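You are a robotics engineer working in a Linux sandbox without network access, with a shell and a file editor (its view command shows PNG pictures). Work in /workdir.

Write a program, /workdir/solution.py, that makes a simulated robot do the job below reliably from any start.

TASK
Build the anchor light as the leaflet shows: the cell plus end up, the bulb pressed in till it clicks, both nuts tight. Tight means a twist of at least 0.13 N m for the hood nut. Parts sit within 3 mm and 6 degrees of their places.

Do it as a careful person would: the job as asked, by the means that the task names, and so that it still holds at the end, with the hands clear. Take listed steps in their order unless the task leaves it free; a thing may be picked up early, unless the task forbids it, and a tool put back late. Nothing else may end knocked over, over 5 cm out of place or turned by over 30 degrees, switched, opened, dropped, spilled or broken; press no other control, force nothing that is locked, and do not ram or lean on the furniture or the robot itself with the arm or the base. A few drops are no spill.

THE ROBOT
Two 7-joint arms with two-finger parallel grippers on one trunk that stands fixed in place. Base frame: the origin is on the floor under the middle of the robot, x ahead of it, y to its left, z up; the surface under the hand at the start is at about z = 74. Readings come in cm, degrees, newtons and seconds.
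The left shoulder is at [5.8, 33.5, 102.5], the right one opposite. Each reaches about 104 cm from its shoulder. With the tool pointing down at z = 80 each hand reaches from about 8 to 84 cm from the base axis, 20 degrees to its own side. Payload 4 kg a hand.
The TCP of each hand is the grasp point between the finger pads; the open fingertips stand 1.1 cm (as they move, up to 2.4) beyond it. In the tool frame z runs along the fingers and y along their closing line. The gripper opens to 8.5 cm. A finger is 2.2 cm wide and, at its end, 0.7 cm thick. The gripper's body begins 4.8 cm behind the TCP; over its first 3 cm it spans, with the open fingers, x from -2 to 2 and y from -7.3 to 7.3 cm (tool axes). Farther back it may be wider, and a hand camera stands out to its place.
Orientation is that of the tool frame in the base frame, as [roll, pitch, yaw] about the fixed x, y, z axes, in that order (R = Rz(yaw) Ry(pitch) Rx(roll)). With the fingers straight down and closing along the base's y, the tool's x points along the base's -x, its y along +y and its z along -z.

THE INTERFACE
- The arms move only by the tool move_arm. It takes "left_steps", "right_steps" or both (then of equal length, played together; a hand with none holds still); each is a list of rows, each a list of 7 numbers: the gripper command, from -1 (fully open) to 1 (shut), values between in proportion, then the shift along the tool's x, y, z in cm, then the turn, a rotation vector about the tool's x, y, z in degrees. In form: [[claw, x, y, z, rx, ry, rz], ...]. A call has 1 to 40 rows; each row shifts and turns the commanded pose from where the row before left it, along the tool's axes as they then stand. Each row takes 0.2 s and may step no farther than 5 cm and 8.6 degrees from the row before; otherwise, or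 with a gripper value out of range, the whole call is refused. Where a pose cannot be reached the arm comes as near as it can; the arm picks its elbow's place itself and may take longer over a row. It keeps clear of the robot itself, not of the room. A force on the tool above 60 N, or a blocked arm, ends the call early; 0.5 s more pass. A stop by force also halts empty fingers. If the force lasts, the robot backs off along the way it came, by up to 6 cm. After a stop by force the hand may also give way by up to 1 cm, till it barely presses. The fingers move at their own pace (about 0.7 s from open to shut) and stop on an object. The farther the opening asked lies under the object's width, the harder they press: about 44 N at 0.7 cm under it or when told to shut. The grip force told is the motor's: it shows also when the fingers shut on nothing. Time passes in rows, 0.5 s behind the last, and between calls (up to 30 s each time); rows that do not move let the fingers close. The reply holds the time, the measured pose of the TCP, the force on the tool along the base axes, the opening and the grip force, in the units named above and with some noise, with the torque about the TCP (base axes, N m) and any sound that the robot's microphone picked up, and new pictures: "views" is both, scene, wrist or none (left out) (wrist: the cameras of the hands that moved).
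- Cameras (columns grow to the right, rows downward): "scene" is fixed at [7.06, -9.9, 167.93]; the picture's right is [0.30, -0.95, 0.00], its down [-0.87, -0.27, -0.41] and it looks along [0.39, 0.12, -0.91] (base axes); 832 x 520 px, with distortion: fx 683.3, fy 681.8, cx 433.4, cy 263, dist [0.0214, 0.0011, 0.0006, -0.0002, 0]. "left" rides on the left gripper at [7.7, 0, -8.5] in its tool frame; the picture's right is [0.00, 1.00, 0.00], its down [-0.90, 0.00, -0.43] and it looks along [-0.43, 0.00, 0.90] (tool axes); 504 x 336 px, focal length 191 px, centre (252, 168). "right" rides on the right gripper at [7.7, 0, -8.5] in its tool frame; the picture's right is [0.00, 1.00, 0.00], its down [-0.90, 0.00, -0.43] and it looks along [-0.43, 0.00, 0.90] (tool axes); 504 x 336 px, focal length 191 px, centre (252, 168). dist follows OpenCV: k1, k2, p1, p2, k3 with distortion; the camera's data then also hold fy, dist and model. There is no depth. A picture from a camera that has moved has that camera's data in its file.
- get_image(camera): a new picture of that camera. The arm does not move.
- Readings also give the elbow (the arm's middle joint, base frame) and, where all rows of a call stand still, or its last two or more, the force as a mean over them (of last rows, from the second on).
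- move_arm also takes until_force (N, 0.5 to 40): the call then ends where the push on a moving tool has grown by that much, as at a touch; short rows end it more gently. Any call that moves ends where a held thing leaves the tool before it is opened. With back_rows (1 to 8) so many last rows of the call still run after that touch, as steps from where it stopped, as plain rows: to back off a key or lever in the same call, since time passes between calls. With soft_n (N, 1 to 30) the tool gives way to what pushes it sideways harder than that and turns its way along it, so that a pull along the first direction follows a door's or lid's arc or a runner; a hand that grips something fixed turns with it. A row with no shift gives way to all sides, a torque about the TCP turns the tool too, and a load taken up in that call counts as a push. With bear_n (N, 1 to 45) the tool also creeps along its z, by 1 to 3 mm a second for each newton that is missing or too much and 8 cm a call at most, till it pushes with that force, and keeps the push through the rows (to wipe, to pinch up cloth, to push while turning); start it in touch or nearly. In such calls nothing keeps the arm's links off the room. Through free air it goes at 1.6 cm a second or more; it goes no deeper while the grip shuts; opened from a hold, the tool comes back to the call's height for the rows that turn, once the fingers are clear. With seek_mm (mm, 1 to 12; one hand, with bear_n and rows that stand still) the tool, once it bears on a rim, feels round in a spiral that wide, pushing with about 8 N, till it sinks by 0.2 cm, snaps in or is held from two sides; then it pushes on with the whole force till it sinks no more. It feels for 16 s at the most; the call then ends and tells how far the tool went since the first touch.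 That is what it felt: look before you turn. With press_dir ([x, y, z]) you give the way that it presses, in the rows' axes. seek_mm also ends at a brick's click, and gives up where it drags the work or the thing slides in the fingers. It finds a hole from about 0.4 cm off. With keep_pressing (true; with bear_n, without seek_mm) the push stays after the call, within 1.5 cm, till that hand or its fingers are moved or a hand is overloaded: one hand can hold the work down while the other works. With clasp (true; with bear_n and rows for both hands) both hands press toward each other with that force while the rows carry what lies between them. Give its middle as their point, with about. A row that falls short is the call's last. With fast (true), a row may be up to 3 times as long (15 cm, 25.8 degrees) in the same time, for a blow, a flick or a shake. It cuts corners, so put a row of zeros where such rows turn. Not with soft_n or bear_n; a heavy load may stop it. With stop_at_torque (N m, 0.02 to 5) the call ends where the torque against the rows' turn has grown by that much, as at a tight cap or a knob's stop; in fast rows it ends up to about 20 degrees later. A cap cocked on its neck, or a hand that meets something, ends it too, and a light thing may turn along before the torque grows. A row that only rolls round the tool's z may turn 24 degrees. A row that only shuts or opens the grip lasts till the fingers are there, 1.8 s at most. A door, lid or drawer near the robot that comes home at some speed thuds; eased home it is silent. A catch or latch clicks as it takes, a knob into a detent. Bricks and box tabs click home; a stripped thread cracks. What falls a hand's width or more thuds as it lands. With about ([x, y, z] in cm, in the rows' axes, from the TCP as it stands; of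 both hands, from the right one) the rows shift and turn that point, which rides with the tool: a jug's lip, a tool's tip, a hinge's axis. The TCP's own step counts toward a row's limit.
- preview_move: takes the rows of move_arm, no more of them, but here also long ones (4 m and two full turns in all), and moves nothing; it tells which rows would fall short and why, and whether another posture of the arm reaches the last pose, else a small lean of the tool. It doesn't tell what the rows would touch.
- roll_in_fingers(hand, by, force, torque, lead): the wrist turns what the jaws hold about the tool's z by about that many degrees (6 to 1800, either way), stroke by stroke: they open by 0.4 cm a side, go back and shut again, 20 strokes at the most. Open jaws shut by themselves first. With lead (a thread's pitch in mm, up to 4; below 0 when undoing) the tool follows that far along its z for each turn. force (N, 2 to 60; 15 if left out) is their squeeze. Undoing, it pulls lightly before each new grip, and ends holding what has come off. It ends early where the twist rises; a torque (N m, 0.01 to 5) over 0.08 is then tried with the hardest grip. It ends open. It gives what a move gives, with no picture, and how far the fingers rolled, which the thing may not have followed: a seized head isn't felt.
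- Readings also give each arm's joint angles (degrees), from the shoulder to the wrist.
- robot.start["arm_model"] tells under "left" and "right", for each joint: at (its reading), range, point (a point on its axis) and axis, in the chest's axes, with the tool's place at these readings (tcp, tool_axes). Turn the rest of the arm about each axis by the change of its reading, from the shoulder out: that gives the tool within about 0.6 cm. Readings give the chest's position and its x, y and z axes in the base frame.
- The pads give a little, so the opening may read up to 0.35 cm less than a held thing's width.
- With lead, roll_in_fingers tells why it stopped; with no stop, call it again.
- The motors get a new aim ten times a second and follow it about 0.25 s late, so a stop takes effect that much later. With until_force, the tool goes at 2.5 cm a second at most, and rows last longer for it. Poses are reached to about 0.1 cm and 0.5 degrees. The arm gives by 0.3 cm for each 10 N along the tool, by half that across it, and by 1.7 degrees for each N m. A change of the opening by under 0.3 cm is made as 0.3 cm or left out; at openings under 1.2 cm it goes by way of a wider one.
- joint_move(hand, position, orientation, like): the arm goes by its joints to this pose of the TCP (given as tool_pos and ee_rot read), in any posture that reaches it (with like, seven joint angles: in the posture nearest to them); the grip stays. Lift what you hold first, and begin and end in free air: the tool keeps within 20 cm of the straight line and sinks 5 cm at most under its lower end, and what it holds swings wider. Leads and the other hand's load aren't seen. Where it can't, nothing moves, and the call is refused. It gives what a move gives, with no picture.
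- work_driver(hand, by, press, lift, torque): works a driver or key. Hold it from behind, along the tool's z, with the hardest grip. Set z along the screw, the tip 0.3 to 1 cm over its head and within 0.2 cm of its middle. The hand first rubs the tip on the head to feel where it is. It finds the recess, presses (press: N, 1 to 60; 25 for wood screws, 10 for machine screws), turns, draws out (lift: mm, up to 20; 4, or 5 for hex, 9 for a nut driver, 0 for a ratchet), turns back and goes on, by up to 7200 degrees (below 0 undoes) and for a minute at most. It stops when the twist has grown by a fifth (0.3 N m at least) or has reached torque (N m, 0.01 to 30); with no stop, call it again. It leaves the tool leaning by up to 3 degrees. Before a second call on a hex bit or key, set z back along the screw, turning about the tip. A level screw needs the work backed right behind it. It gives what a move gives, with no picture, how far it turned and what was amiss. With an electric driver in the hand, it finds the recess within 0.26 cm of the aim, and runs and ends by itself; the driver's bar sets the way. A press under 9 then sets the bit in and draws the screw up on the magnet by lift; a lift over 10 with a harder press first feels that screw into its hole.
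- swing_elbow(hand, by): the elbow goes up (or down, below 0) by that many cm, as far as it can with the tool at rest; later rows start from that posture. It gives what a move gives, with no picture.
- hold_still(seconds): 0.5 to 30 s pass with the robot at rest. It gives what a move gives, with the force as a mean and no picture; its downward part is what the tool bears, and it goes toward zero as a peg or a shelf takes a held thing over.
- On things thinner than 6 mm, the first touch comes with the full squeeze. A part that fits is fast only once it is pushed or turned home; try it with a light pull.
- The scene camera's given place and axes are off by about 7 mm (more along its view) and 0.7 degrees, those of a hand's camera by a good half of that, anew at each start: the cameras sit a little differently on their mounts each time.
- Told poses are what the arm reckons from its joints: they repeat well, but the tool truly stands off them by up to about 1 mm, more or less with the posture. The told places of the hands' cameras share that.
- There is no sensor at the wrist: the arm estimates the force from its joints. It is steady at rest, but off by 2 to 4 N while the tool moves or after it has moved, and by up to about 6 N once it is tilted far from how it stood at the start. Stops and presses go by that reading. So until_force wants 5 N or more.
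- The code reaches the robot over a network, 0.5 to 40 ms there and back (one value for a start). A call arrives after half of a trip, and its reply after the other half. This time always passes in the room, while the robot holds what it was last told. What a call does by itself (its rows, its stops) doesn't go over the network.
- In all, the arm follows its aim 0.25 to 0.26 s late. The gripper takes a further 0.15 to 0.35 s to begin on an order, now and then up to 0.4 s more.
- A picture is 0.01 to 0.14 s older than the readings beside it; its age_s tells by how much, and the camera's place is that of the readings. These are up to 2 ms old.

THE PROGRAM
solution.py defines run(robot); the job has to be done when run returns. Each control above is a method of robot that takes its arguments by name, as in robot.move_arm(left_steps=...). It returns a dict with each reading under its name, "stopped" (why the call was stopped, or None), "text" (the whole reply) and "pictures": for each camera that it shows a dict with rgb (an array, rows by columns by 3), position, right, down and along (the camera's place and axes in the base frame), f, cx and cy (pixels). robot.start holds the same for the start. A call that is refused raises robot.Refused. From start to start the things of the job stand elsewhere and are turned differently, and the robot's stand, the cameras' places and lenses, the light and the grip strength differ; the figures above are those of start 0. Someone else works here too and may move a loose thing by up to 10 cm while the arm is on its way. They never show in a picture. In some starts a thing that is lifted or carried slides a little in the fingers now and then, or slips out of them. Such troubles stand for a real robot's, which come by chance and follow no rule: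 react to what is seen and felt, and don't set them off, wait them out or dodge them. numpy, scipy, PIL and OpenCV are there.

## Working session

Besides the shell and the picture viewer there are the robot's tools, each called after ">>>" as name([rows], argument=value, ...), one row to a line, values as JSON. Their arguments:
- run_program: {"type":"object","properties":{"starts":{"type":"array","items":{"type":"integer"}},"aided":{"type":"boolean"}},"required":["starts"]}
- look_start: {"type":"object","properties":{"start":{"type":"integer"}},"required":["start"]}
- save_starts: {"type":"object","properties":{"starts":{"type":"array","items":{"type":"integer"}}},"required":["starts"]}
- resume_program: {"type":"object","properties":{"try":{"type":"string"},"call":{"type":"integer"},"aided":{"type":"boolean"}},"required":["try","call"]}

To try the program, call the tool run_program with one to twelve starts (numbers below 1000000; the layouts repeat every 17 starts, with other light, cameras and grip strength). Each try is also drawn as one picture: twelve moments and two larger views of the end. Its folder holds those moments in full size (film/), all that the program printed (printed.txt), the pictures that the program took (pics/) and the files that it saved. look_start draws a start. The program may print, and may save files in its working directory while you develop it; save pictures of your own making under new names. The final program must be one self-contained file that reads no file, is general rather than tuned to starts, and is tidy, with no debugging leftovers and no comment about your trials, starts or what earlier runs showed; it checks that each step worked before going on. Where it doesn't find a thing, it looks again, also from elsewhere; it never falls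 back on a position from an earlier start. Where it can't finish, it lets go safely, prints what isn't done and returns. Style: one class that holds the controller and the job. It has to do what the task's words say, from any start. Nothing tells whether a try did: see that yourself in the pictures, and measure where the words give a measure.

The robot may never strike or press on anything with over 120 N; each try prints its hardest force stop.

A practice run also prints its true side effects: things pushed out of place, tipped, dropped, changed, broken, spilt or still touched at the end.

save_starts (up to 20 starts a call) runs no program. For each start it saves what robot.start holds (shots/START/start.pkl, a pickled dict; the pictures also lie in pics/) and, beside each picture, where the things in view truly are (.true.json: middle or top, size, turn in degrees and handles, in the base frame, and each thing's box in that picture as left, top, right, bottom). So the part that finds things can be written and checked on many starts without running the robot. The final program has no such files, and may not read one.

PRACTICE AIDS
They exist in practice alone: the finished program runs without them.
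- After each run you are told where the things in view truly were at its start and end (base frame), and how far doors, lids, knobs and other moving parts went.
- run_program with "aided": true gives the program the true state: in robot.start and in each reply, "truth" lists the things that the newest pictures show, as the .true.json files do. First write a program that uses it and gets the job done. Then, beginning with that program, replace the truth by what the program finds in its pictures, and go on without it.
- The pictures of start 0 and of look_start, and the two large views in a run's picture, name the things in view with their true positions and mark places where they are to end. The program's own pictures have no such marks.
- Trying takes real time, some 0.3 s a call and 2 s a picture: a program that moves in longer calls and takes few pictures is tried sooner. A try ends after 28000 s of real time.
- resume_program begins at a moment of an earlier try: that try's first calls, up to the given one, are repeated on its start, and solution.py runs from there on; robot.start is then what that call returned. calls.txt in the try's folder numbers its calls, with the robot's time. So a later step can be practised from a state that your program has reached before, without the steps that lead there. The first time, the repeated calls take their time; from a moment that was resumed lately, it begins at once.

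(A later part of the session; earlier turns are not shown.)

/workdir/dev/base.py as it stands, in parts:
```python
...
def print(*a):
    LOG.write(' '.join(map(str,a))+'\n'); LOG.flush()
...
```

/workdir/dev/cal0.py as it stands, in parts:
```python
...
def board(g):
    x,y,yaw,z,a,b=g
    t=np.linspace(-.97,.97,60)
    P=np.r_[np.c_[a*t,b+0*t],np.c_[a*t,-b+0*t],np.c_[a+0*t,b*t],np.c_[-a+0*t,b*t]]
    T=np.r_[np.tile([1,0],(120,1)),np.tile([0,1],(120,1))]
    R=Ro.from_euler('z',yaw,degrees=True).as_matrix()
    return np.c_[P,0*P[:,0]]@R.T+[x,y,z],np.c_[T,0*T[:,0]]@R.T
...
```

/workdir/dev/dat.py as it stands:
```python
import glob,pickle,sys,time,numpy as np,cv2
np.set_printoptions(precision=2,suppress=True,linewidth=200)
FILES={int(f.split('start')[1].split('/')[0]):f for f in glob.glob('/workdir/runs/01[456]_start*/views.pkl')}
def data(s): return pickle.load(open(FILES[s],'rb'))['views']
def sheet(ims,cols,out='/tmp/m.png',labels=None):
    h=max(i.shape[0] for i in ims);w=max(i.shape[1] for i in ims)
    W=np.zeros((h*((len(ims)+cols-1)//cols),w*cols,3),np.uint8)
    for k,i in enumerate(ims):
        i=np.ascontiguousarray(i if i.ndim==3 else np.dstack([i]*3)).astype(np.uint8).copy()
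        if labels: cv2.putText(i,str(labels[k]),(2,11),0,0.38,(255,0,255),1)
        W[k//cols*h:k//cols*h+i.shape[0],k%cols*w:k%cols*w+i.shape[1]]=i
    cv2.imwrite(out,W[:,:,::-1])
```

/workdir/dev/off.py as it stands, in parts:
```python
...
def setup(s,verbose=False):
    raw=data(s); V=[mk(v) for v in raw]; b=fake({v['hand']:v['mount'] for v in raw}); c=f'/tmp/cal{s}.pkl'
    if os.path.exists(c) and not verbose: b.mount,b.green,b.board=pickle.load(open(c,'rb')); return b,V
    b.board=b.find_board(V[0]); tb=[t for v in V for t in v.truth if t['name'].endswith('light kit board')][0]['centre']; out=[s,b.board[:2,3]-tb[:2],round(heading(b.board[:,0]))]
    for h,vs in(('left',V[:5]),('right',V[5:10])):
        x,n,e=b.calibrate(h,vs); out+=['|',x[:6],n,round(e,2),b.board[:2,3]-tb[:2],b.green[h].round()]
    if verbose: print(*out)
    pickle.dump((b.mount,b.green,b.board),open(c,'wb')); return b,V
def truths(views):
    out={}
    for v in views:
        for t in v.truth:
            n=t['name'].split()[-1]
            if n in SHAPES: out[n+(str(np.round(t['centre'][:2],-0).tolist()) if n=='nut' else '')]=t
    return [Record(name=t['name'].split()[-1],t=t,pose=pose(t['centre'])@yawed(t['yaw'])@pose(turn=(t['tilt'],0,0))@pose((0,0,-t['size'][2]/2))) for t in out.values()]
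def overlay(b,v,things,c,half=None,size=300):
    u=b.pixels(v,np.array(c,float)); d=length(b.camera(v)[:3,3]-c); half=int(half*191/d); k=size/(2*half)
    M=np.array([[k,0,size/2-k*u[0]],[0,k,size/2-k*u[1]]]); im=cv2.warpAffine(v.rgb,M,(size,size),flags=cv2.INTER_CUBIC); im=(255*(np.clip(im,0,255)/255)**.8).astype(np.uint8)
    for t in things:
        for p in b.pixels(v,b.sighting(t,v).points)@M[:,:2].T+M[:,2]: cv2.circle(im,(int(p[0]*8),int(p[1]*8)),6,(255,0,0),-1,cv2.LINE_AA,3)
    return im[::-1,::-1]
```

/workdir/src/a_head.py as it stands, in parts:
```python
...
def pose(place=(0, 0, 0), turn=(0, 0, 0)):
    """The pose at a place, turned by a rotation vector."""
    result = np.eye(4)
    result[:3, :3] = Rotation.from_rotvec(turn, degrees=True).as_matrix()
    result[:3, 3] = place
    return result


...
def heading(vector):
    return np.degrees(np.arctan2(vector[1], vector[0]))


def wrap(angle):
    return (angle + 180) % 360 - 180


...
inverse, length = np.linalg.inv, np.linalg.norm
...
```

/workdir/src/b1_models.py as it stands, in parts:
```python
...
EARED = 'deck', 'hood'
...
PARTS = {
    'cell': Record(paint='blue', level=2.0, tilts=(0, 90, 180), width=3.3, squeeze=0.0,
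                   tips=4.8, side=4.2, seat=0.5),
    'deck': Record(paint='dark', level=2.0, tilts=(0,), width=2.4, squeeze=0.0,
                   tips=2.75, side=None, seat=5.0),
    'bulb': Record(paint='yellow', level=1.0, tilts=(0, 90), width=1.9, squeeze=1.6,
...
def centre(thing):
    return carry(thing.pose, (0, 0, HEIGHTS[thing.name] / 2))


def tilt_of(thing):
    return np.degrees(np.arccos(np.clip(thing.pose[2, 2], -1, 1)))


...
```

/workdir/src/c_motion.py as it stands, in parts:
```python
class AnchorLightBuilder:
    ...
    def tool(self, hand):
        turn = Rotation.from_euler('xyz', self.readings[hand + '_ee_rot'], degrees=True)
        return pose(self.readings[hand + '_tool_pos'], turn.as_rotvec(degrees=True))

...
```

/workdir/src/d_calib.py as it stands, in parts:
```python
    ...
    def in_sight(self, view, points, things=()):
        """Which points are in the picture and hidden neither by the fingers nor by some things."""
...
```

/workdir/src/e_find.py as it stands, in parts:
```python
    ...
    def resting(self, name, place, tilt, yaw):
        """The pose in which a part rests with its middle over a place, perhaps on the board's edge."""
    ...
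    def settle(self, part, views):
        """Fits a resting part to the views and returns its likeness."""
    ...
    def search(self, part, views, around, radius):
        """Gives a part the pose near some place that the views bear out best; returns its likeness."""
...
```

```bash
cd /workdir; cat > dev/evalclose.py <<'E'
exec(open('/workdir/dev/off.py').read())
from multiprocessing import Pool
cv2.setNumThreads(1)
def one(s):
    t0=time.time(); b,V=setup(s); out=[]; rec=[]
    for i,v in enumerate(V):
        if not v.tag.endswith('_near'): continue
        far=V[i-1]; name=v.tag[:-5].rstrip('01'); T=truths([v])
        c=[t for t in T if t.name==name]
        if not c: out.append(name+' gone'); continue
        t=min(c,key=lambda t:length(centre(t)[:2]-v.tool[:2,3]))
        tf=[x for x in truths([far]) if x.name==name]; moved=not tf or min(length(centre(x)-centre(t)) for x in tf)>.15
        b.things=[x for x in T if x is not t and x.t['tilt']<45]+[Record(name='fixtures',pose=b.board)]
        res=[]
        for vs in ([far],[v],[far,v]):
            if moved and len(vs)+(vs[0] is far)>1: res.append('moved'); continue
            p=Record(name=name,pose=np.eye(4)); sc=b.search(p,vs,v.tool[:2,3],5)
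            e=(centre(p)-centre(t)); et=e@v.tool[:3,:3]
            tilt=round(tilt_of(p)); ye=wrap(2*(heading(p.pose[:,0])-t.t['yaw']))/2 if name in EARED else 0
            bad=length(e)>.25 or abs(tilt-t.t['tilt'])>20 or abs(ye)>2.5
            res.append(f"{sc:.2f}"+(f"**e{length(e):.2f} t{tilt}/{t.t['tilt']} y{ye:.0f}**" if bad else ''))
            rec.append((s,name,len(vs)+(vs[0] is v)*0+(len(vs)==2),vs[0] is v,t.t['tilt'],*et,ye,sc))
        out.append(name+' '+','.join(res))
    return f'{s} '+' | '.join(out)+f' {time.time()-t0:.0f}s',rec
if __name__=='__main__':
    R=[]
    with Pool(2) as P:
        for r,rec in P.imap(one,[int(a) for a in sys.argv[1:]] or sorted(FILES)): print(r,flush=True); R+=rec
    for name in PARTS:
        for lab,f in (('far',lambda r:r[2]==1 and not r[3]),('near',lambda r:r[3]),('both',lambda r:r[2]==3)):
            a=np.array([r[5:] for r in R if r[1]==name and f(r)]); a=a[length(a[:,:3],axis=1)<.5]
            print(name,lab,len(a),a.mean(0),a.std(0))
E
OMP_NUM_THREADS=1 OPENBLAS_NUM_THREADS=1 python3 dev/evalclose.py
```

```text
17 lens 0.72,0.77,0.76 | nut 0.74,0.68,0.76 | nut 0.67,0.67,0.71 | hood 0.73,0.71,0.73 | deck 0.78,0.75,0.78 | cell 0.67,0.69,0.71 | bulb 0.60,0.59,0.62 11s
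18 hood 0.70,0.69,0.71 | lens 0.70,0.73,0.73 | nut 0.65,0.61,0.67 | cell 0.68,0.72,0.72 | nut 0.72,0.58,0.68 | deck 0.78,0.74,0.77 | bulb 0.57,0.58,0.60 12s
19 hood 0.67,0.68,0.69 | lens 0.70,0.72,0.73 | nut 0.74,0.67,0.75 | nut 0.73**e5.14 t0/0 y0**,0.65,0.72 | deck 0.78,0.78,0.80 | cell 0.69,0.71,0.73 | bulb 0.54,0.53,0.57 11s
20 nut 0.67,0.61,0.66 | lens 0.68,0.71,0.71 | nut 0.65,0.57,0.65 | hood 0.72,0.73,0.74 | cell 0.70,0.76,0.75 | deck 0.79,0.73,0.78 | bulb 0.57,0.59,0.60 10s
21 nut 0.72,0.68,0.75 | nut 0.72,0.64,0.72 | cell 0.69,0.73,0.74 | lens 0.64,0.64,0.66 | hood 0.71,0.68,0.71 | deck 0.80,0.76,0.79 | bulb 0.60,0.61,0.64 11s
22 hood 0.75,0.74,0.76 | lens 0.68,0.75,0.73 | nut 0.71,0.51,0.64 | cell 0.68,0.60,0.71 | deck 0.68,0.68,0.69 | bulb 0.52,0.51,0.55 10s
23 lens 0.72,0.77,0.76 | nut 0.74,0.65,0.74 | nut 0.70,0.56,0.67 | hood 0.72,0.71,0.73 | deck 0.72,0.69,0.72 | cell 0.71,0.75,0.76 | bulb 0.46,0.55,0.53 11s
24 hood 0.75,0.75,0.77 | lens 0.66,0.71,0.71 | nut 0.75,0.65,0.73 | nut 0.75,0.73,0.79 | cell moved,0.80,moved | deck 0.78,0.75,0.78 | bulb 0.60,0.65**e2.28 t0/90 y0**,0.65 10s
25 nut 0.66,0.65,0.71 | nut 0.60,0.62,0.66 | hood 0.74,0.73,0.75 | lens 0.66,0.72,0.71 | cell 0.69,0.67,0.70 | deck 0.76,0.72,0.75 | bulb 0.57,0.59,0.62 11s
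26 nut 0.70,0.67,0.72 | lens 0.67,0.44**e6.56 t90/0 y0**,0.71 | nut 0.67,0.65,0.70 | hood 0.72,0.69,0.72 | cell 0.69,0.66,0.72 | deck 0.72,0.69,0.71 | bulb 0.61,0.51,0.59 11s
27 hood 0.71,0.71,0.73 | nut 0.61,0.58,0.63 | lens 0.72,0.79,0.77 | nut 0.64,0.48,0.59 | cell 0.73,0.75,0.77 | deck 0.79,0.74,0.78 | bulb 0.61,0.63,0.65 11s
28 hood 0.71,0.73,0.74 | nut 0.75,0.66,0.75 | nut 0.64,0.61,0.68 | lens 0.69,0.69,0.70 | deck 0.76,0.74,0.77 | cell 0.68,0.68,0.71 | bulb 0.63,0.65,0.68 11s
29 nut 0.69,0.61,0.69 | lens 0.67,0.47**e6.41 t90/0 y0**,0.73 | nut 0.73,0.70,0.78 | hood 0.76,0.76,0.78 | deck 0.81,0.76,0.80 | cell 0.74,0.74,0.78 | bulb 0.61,0.66,0.68 12s
30 lens 0.68,0.74,0.74 | hood 0.75,0.76,0.78 | nut 0.63,0.63,0.68 | deck 0.82,0.78,0.81 | cell 0.00**e97.83 t0/0 y0**,0.73,0.73 | bulb 0.61,0.63,0.65 10s
31 nut 0.50**e0.07 t0/90 y0**,0.46**e0.14 t0/90 y0**,0.51**e0.09 t0/90 y0** | nut 0.71,0.64,0.72 | hood 0.75,0.74,0.76 | lens 0.66,0.77,0.74 | cell 0.75,0.73,0.77 | deck 0.78,0.70,0.75 | bulb 0.54,0.57,0.59 11s
32 lens 0.71,0.73,0.74 | nut 0.73,0.69,0.76 | nut 0.64,0.61,0.66 | hood 0.72,0.71,0.73 | cell 0.70,0.72,0.75 | deck 0.71,0.70,0.72 10s
33 lens 0.72,0.76,0.76 | nut 0.70,0.66,0.73 | hood moved,0.73,moved | nut 0.65,0.63,0.66 | cell 0.67,0.60,0.66 | deck 0.77,0.74,0.77 | bulb 0.60,0.58,0.61 9s
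cell far 15 [ 0.    0.01 -0.05  0.    0.7 ] [0.05 0.06 0.02 0.   0.02]
cell near 17 [ 0.    0.03 -0.04  0.    0.71] [0.06 0.05 0.03 0.   0.05]
cell both 16 [-0.    0.03 -0.04  0.    0.73] [0.06 0.05 0.04 0.   0.03]
deck far 17 [-0.03  0.02  0.02  0.24  0.77] [0.05 0.05 0.01 0.42 0.04]
deck near 17 [-0.04  0.01  0.03 -0.06  0.73] [0.05 0.05 0.02 0.55 0.03]
deck both 17 [-0.04  0.01  0.03  0.1   0.76] [0.05 0.05 0.02 0.62 0.03]
bulb far 16 [-0.06  0.05 -0.03  0.    0.58] [0.08 0.06 0.03 0.   0.04]
bulb near 15 [-0.06  0.06 -0.04  0.    0.59] [0.07 0.06 0.03 0.   0.04]
bulb both 16 [-0.06  0.05 -0.04  0.    0.61] [0.08 0.07 0.03 0.   0.04]
lens far 17 [-0.04 -0.   -0.01  0.    0.69] [0.05 0.04 0.02 0.   0.02]
lens near 15 [-0.03 -0.   -0.02  0.    0.73] [0.06 0.05 0.02 0.   0.04]
lens both 17 [-0.04 -0.01 -0.01  0.    0.73] [0.05 0.04 0.02 0.   0.03]
hood far 16 [-0.02 -0.01  0.01  0.03  0.72] [0.05 0.03 0.02 0.64 0.02]
hood near 17 [-0.03 -0.01  0.02  0.1   0.72] [0.05 0.03 0.03 0.53 0.03]
hood both 16 [-0.02 -0.01  0.02  0.06  0.74] [0.05 0.03 0.03 0.54 0.03]
nut far 31 [-0.05  0.   -0.    0.    0.68] [0.06 0.04 0.   0.   0.05]
nut near 32 [-0.02  0.   -0.    0.    0.62] [0.06 0.04 0.01 0.   0.06]
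nut both 32 [-0.04  0.    0.01  0.    0.7 ] [0.06 0.04 0.01 0.   0.06]
```

```bash
cd /workdir; cat > /tmp/t1.py <<'E'
exec(open('/workdir/dev/off.py').read())
b,V=setup(31); S=V[:10]; T=truths(S)
t=[t for t in T if t.name=='nut' and t.t['tilt']>45][0]; print(t.t, b.board[:3,3])
b.things=[x for x in T if x.name in('hood','deck','cell','base')]+[Record(name='fixtures',pose=b.board)]
vs=[v for v in V if v.tag.startswith('nut') and length(v.tool[:2,3]-centre(t)[:2])<1]
print([v.tag for v in vs])
R=[]
for yaw in range(0,360,15):
    p=Record(name='nut',pose=b.resting('nut',centre(t),90,yaw)); sc=b.settle(p,vs); R.append((sc,yaw,p))
    print(yaw,'%.2f'%sc,centre(p),round(tilt_of(p)),round(heading(p.pose[:,2])))
p=max(R,key=lambda r:r[0])[2]
ims=[]
for v in vs+[v for v in S if b.in_sight(v,centre(t)[None])[0]][:4]:
    ims+= [overlay(b,v,[],centre(t),2.5,240),overlay(b,v,[p],centre(t),2.5,240)]
sheet(ims,6)
E
python3 /tmp/t1.py
```

```text
{'name': 'hood nut', 'centre': [60.9, -35.8, 75.0], 'size': [2.1, 2.1, 2.0], 'yaw': -11.0, 'tilt': 90, 'foot_top_z': [73.6, 76.3]} [ 46.48 -10.    74.9 ]
['nut1_far', 'nut1_near']
0 0.47 [ 60.83 -36.1   75.01] 90 -13
15 0.41 [ 60.82 -35.95  75.02] 90 15
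30 0.37 [ 60.83 -35.94  75.02] 90 28
45 0.38 [ 60.81 -35.98  75.02] 90 43
60 0.37 [ 60.82 -35.95  75.03] 90 56
75 0.37 [ 60.88 -35.91  75.03] 90 74
90 0.36 [ 60.87 -35.99  75.03] 90 95
105 0.38 [ 60.83 -35.99  75.03] 90 103
120 0.43 [ 60.79 -36.02  75.03] 90 121
135 0.42 [ 60.86 -35.93  75.02] 90 148
150 0.44 [ 60.82 -35.97  75.02] 90 148
165 0.38 [ 60.97 -35.79  75.01] 90 156
180 0.39 [ 60.9  -35.74  75.01] 90 177
195 0.44 [ 60.99 -36.    75.01] 90 -161
210 0.40 [ 61.02 -35.93  75.01] 90 -150
225 0.40 [ 61.04 -35.9   75.01] 90 -139
240 0.49 [ 60.94 -35.81  75.02] 90 -112
255 0.51 [ 60.86 -35.8   75.01] 90 -102
270 0.51 [ 60.85 -35.8   75.01] 90 -101
285 0.46 [ 60.77 -35.79  75.02] 90 -91
300 0.41 [ 60.79 -35.88  75.02] 90 -68
315 0.41 [ 60.78 -36.04  75.02] 90 -37
330 0.38 [ 60.94 -35.86  75.02] 90 -28
345 0.44 [ 60.86 -36.02  75.02] 90 -18
```

View /tmp/m.png

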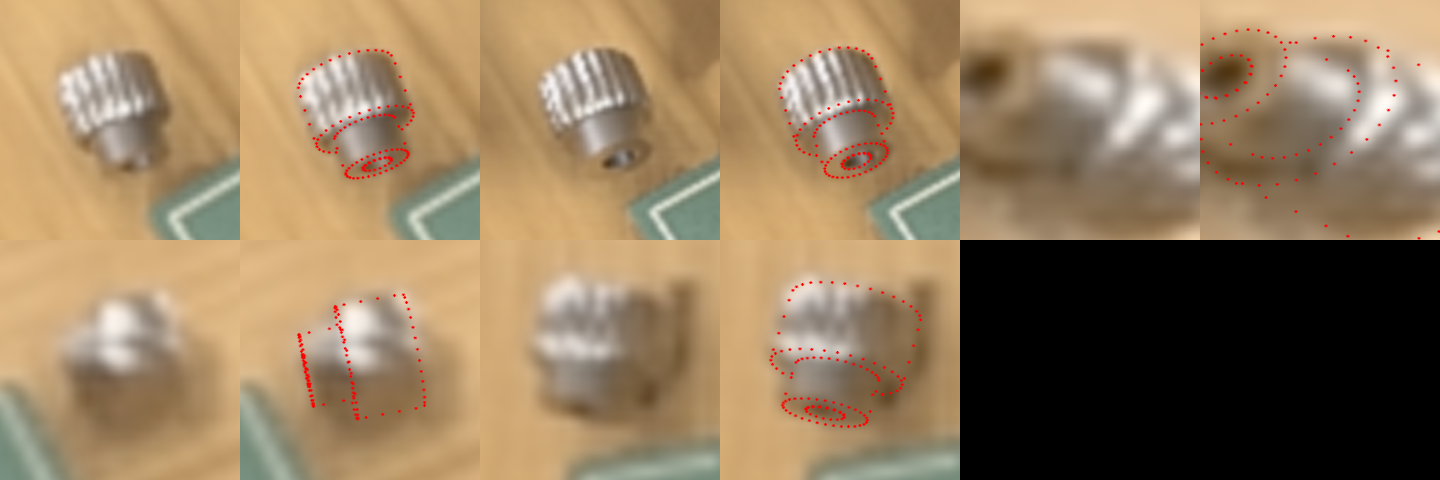

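```bash
cd /workdir; df -h . | tail -1; ls runs | head -40; grep -l "roll" runs/*/calls.txt | head; cat dev/e9.py | head -60; python3 - <<'E'
import sys; sys.path.insert(0,'dev')
from dat import *
print({t['name'] for s in (17,22,30) for v in data(s) for t in v['truth']})
E
```

```text
/dev/vda        252G  2.1G   80G   3% /
002_start0
003_start0
004_start0
005_start0
006_start0
007_start0
008_start0
009_start0
010_start0
011_start0
011_start4
012_start4
013_start4
014_start19
014_start25
014_start28
015_start17
015_start18
015_start20
015_start21
015_start22
015_start23
015_start24
016_start26
016_start27
016_start29
016_start30
016_start31
016_start32
016_start33
runs/008_start0/calls.txt
runs/009_start0/calls.txt
runs/010_start0/calls.txt
runs/012_start4/calls.txt
runs/013_start4/calls.txt
def run(robot):
    b=B(robot); b.pic(R,'n',['nut'])
    for tq in (.1,.15,.2,.25,.3,.4,.5,.7):
        b.grip(R,0); b.still(R,4); t0=b.r['right_torque'][2]; y0=b.r['right_ee_rot'][2]
        r=b.take(robot.move_arm(right_steps=[[1,0,0,0,0,0,1.0]]*30,stop_at_torque=tq)); b.say(R,f'turn {tq}',r)
        b.still(R,4); print('   dT',b.r['right_torque'][2]-t0,'dyaw',b.r['right_ee_rot'][2]-y0)
        b.grip(R,3); b.pic(R,'n',['nut'])
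{'anchor light leaflet', 'ribbed lens', 'anchor light kit board', 'white washing basket', 'hood nut', 'lamp hood', 'yellow bulb', 'anchor light base', 'lamp deck', 'blue cell'}
```

```bash
cd /workdir; cut -c1-420 runs/012_start4/printed.txt | tail -22; python3 - <<'E'
import sys; sys.path.insert(0,'dev')
from dat import *
for s in sorted(FILES):
    T={t['name']:t for v in data(s) for t in v['truth']}
    if 'white washing basket' in T: print(s,T['white washing basket'],T['anchor light kit board']['centre'])
print(T['anchor light leaflet'],T['anchor light kit board'])
E
```

```text
17 {'name': 'white washing basket', 'centre': [97.7, -17.0, 78.5], 'size': [29.0, 21.5, 9.0], 'yaw': -90.0, 'tilt': 0, 'foot_top_z': [74.0, 83.0]} [46.5, -5.0, 74.8]
20 {'name': 'white washing basket', 'centre': [92.7, -12.0, 78.5], 'size': [29.0, 21.5, 9.0], 'yaw': -90.0, 'tilt': 0, 'foot_top_z': [74.0, 83.0]} [41.5, 0.0, 74.8]
24 {'name': 'white washing basket', 'centre': [92.7, -7.0, 78.5], 'size': [29.0, 21.5, 9.0], 'yaw': -90.0, 'tilt': 0, 'foot_top_z': [74.0, 83.0]} [41.5, 5.0, 74.8]
25 {'name': 'white washing basket', 'centre': [97.7, -12.0, 78.5], 'size': [29.0, 21.5, 9.0], 'yaw': -90.0, 'tilt': 0, 'foot_top_z': [74.0, 83.0]} [46.5, 0.0, 74.8]
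26 {'name': 'white washing basket', 'centre': [102.7, -7.0, 78.5], 'size': [29.0, 21.5, 9.0], 'yaw': -90.0, 'tilt': 0, 'foot_top_z': [74.0, 83.0]} [51.5, 5.0, 74.8]
27 {'name': 'white washing basket', 'centre': [97.7, -17.0, 78.5], 'size': [29.0, 21.5, 9.0], 'yaw': -90.0, 'tilt': 0, 'foot_top_z': [74.0, 83.0]} [46.5, -5.0, 74.8]
28 {'name': 'white washing basket', 'centre': [92.7, -2.0, 78.5], 'size': [29.0, 21.5, 9.0], 'yaw': -90.0, 'tilt': 0, 'foot_top_z': [74.0, 83.0]} [41.5, 10.0, 74.8]
29 {'name': 'white washing basket', 'centre': [92.7, -7.0, 78.5], 'size': [29.0, 21.5, 9.0], 'yaw': -90.0, 'tilt': 0, 'foot_top_z': [74.0, 83.0]} [41.5, 5.0, 74.8]
30 {'name': 'white washing basket', 'centre': [97.7, -7.0, 78.5], 'size': [29.0, 21.5, 9.0], 'yaw': -90.0, 'tilt': 0, 'foot_top_z': [74.0, 83.0]} [46.5, 5.0, 74.8]
31 {'name': 'white washing basket', 'centre': [97.7, -22.0, 78.5], 'size': [29.0, 21.5, 9.0], 'yaw': -90.0, 'tilt': 0, 'foot_top_z': [74.0, 83.0]} [46.5, -10.0, 74.8]
32 {'name': 'white washing basket', 'centre': [92.7, -22.0, 78.5], 'size': [29.0, 21.5, 9.0], 'yaw': -90.0, 'tilt': 0, 'foot_top_z': [74.0, 83.0]} [41.5, -10.0, 74.8]
33 {'name': 'white washing basket', 'centre': [107.7, -7.0, 78.5], 'size': [29.0, 21.5, 9.0], 'yaw': -90.0, 'tilt': 0, 'foot_top_z': [74.0, 83.0]} [56.5, 5.0, 74.8]
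{'name': 'anchor light leaflet', 'centre': [83.8, -5.2, 87.3], 'size': [42.0, 19.3, 26.5], 'yaw': -89.0, 'tilt': 0, 'foot_top_z': [74.0, 100.5]} {'name': 'anchor light kit board', 'centre': [56.5, 5.0, 74.8], 'size': [48.0, 30.0, 1.7], 'yaw': -90.0, 'tilt': 0, 'foot_top_z': [74.0, 75.7]}
```

```bash
cd /workdir; ls runs/012_start4; cut -c1-330 runs/012_start4/log.txt | tail -24
```

```text
calls.txt
film
film.png
log.txt
p000_right_cell.pkl
p001_right_cell.pkl
p002_left_deck.pkl
p003_left_deck.pkl
p004_left_deckover.pkl
p005_left_deck.pkl
p006_right_lens.pkl
p007_right_lens.pkl
p008_right_lensin.pkl
p009_right_hood.pkl
p010_right_hood.pkl
p011_right_hoodover.pkl
p012_right_hoodin.pkl
p013_right_hooddone.pkl
p014_right_nut.pkl
p015_right_nut.pkl
p016_right_nutover.pkl
p017_right_nuton.pkl
p018_right_rolled.pkl
p019_right_rolled.pkl
p020_right_rolled.pkl
p021_right_rolled.pkl
p022_right_rolled.pkl
p023_right_rolled.pkl
pics
printed.txt
solution.py
grip 0 r p [ 47.26 -19.11  78.23] F [1.4, -1.0, 0.9] Tz -0.01 g 1.95 36.3 t 129.2 [ 14  39  -6 108   7  34  65]
   truth hood nut [52.0, -15.5, 75.9] -31.0 0 [74.9, 76.9]
   truth hood nut [46.5, -4.0, 91.8] -65.0 1 [90.8, 92.8]
go e[ 0.01 -0.06  1.1 ] r p [46.51 -4.16 92.6 ] F [0.2, 0.5, 1.8] Tz 0.11 g 1.95 36.8 t 140.4 [ 29  32 -10  86   6  62  50] stopped in row 10 (right hand): force
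   truth hood nut [52.0, -15.5, 75.9] -31.0 0 [74.9, 76.9]
   truth hood nut [46.5, -4.1, 90.3] -66.0 0 [89.3, 91.3]
roll r p [46.54 -4.02 92.47] F [0.1, 1.2, 0.9] Tz 0.06 g 2.96 0.2 t 163.9 [  54   33   30   87  -17   64 -111] fingers rolled: 360.0 strokes: 3
   truth hood nut [52.0, -15.5, 75.9] -31.0 0 [74.9, 76.9]
   truth hood nut [46.6, -4.1, 90.2] -67.0 0 [89.2, 91.2]
roll r p [46.59 -4.15 92.45] F [-1.5, 0.8, 0.3] Tz 0.09 g 2.96 0.1 t 196.4 [  54   34   30   87  -18   64 -111] fingers rolled: 360.0 strokes: 3
   truth hood nut [52.0, -15.5, 75.9] -31.0 0 [74.9, 76.9]
   truth hood nut [46.6, -4.1, 90.1] -67.0 0 [89.1, 91.1]
roll r p [46.59 -4.12 92.36] F [0.1, 0.5, -0.5] Tz 0.05 g 2.96 0.1 t 229.4 [  54   34   30   87  -18   64 -111] fingers rolled: 360.0 strokes: 3
   truth hood nut [52.0, -15.5, 75.9] -31.0 0 [74.9, 76.9]
   truth hood nut [46.6, -4.1, 90.0] -67.0 0 [89.0, 91.0]
roll r p [46.58 -4.18 92.38] F [-1.0, -0.1, 0.9] Tz 0.1 g 2.96 0.1 t 262.1 [  53   34   30   86  -18   65 -111] fingers rolled: 360.0 strokes: 3
   truth hood nut [52.0, -15.5, 75.9] -31.0 0 [74.9, 76.9]
   truth hood nut [46.5, -4.1, 89.9] -68.0 0 [88.9, 90.9]
roll r p [46.58 -4.2  92.31] F [-0.8, 1.2, 0.2] Tz 0.09 g 2.96 0.1 t 295.2 [  53   34   30   86  -18   66 -110] fingers rolled: 360.0 strokes: 3
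   truth hood nut [52.0, -15.5, 75.9] -31.0 0 [74.9, 76.9]
   truth hood nut [46.5, -4.2, 89.8] -68.0 0 [88.8, 90.8]
roll r p [46.59 -4.16 92.26] F [-1.0, 1.7, 0.3] Tz 0.12 g 2.96 0.1 t 336.6 [ 47  33  20  86 -13  64 -67] fingers rolled: 335.0 strokes: 4 stopped: the twist at the wrist rose to the torque asked for
   truth hood nut [52.0, -15.5, 75.9] -31.0 0 [74.9, 76.9]
   truth hood nut [46.5, -4.2, 89.7] -64.0 0 [88.7, 90.7]
```

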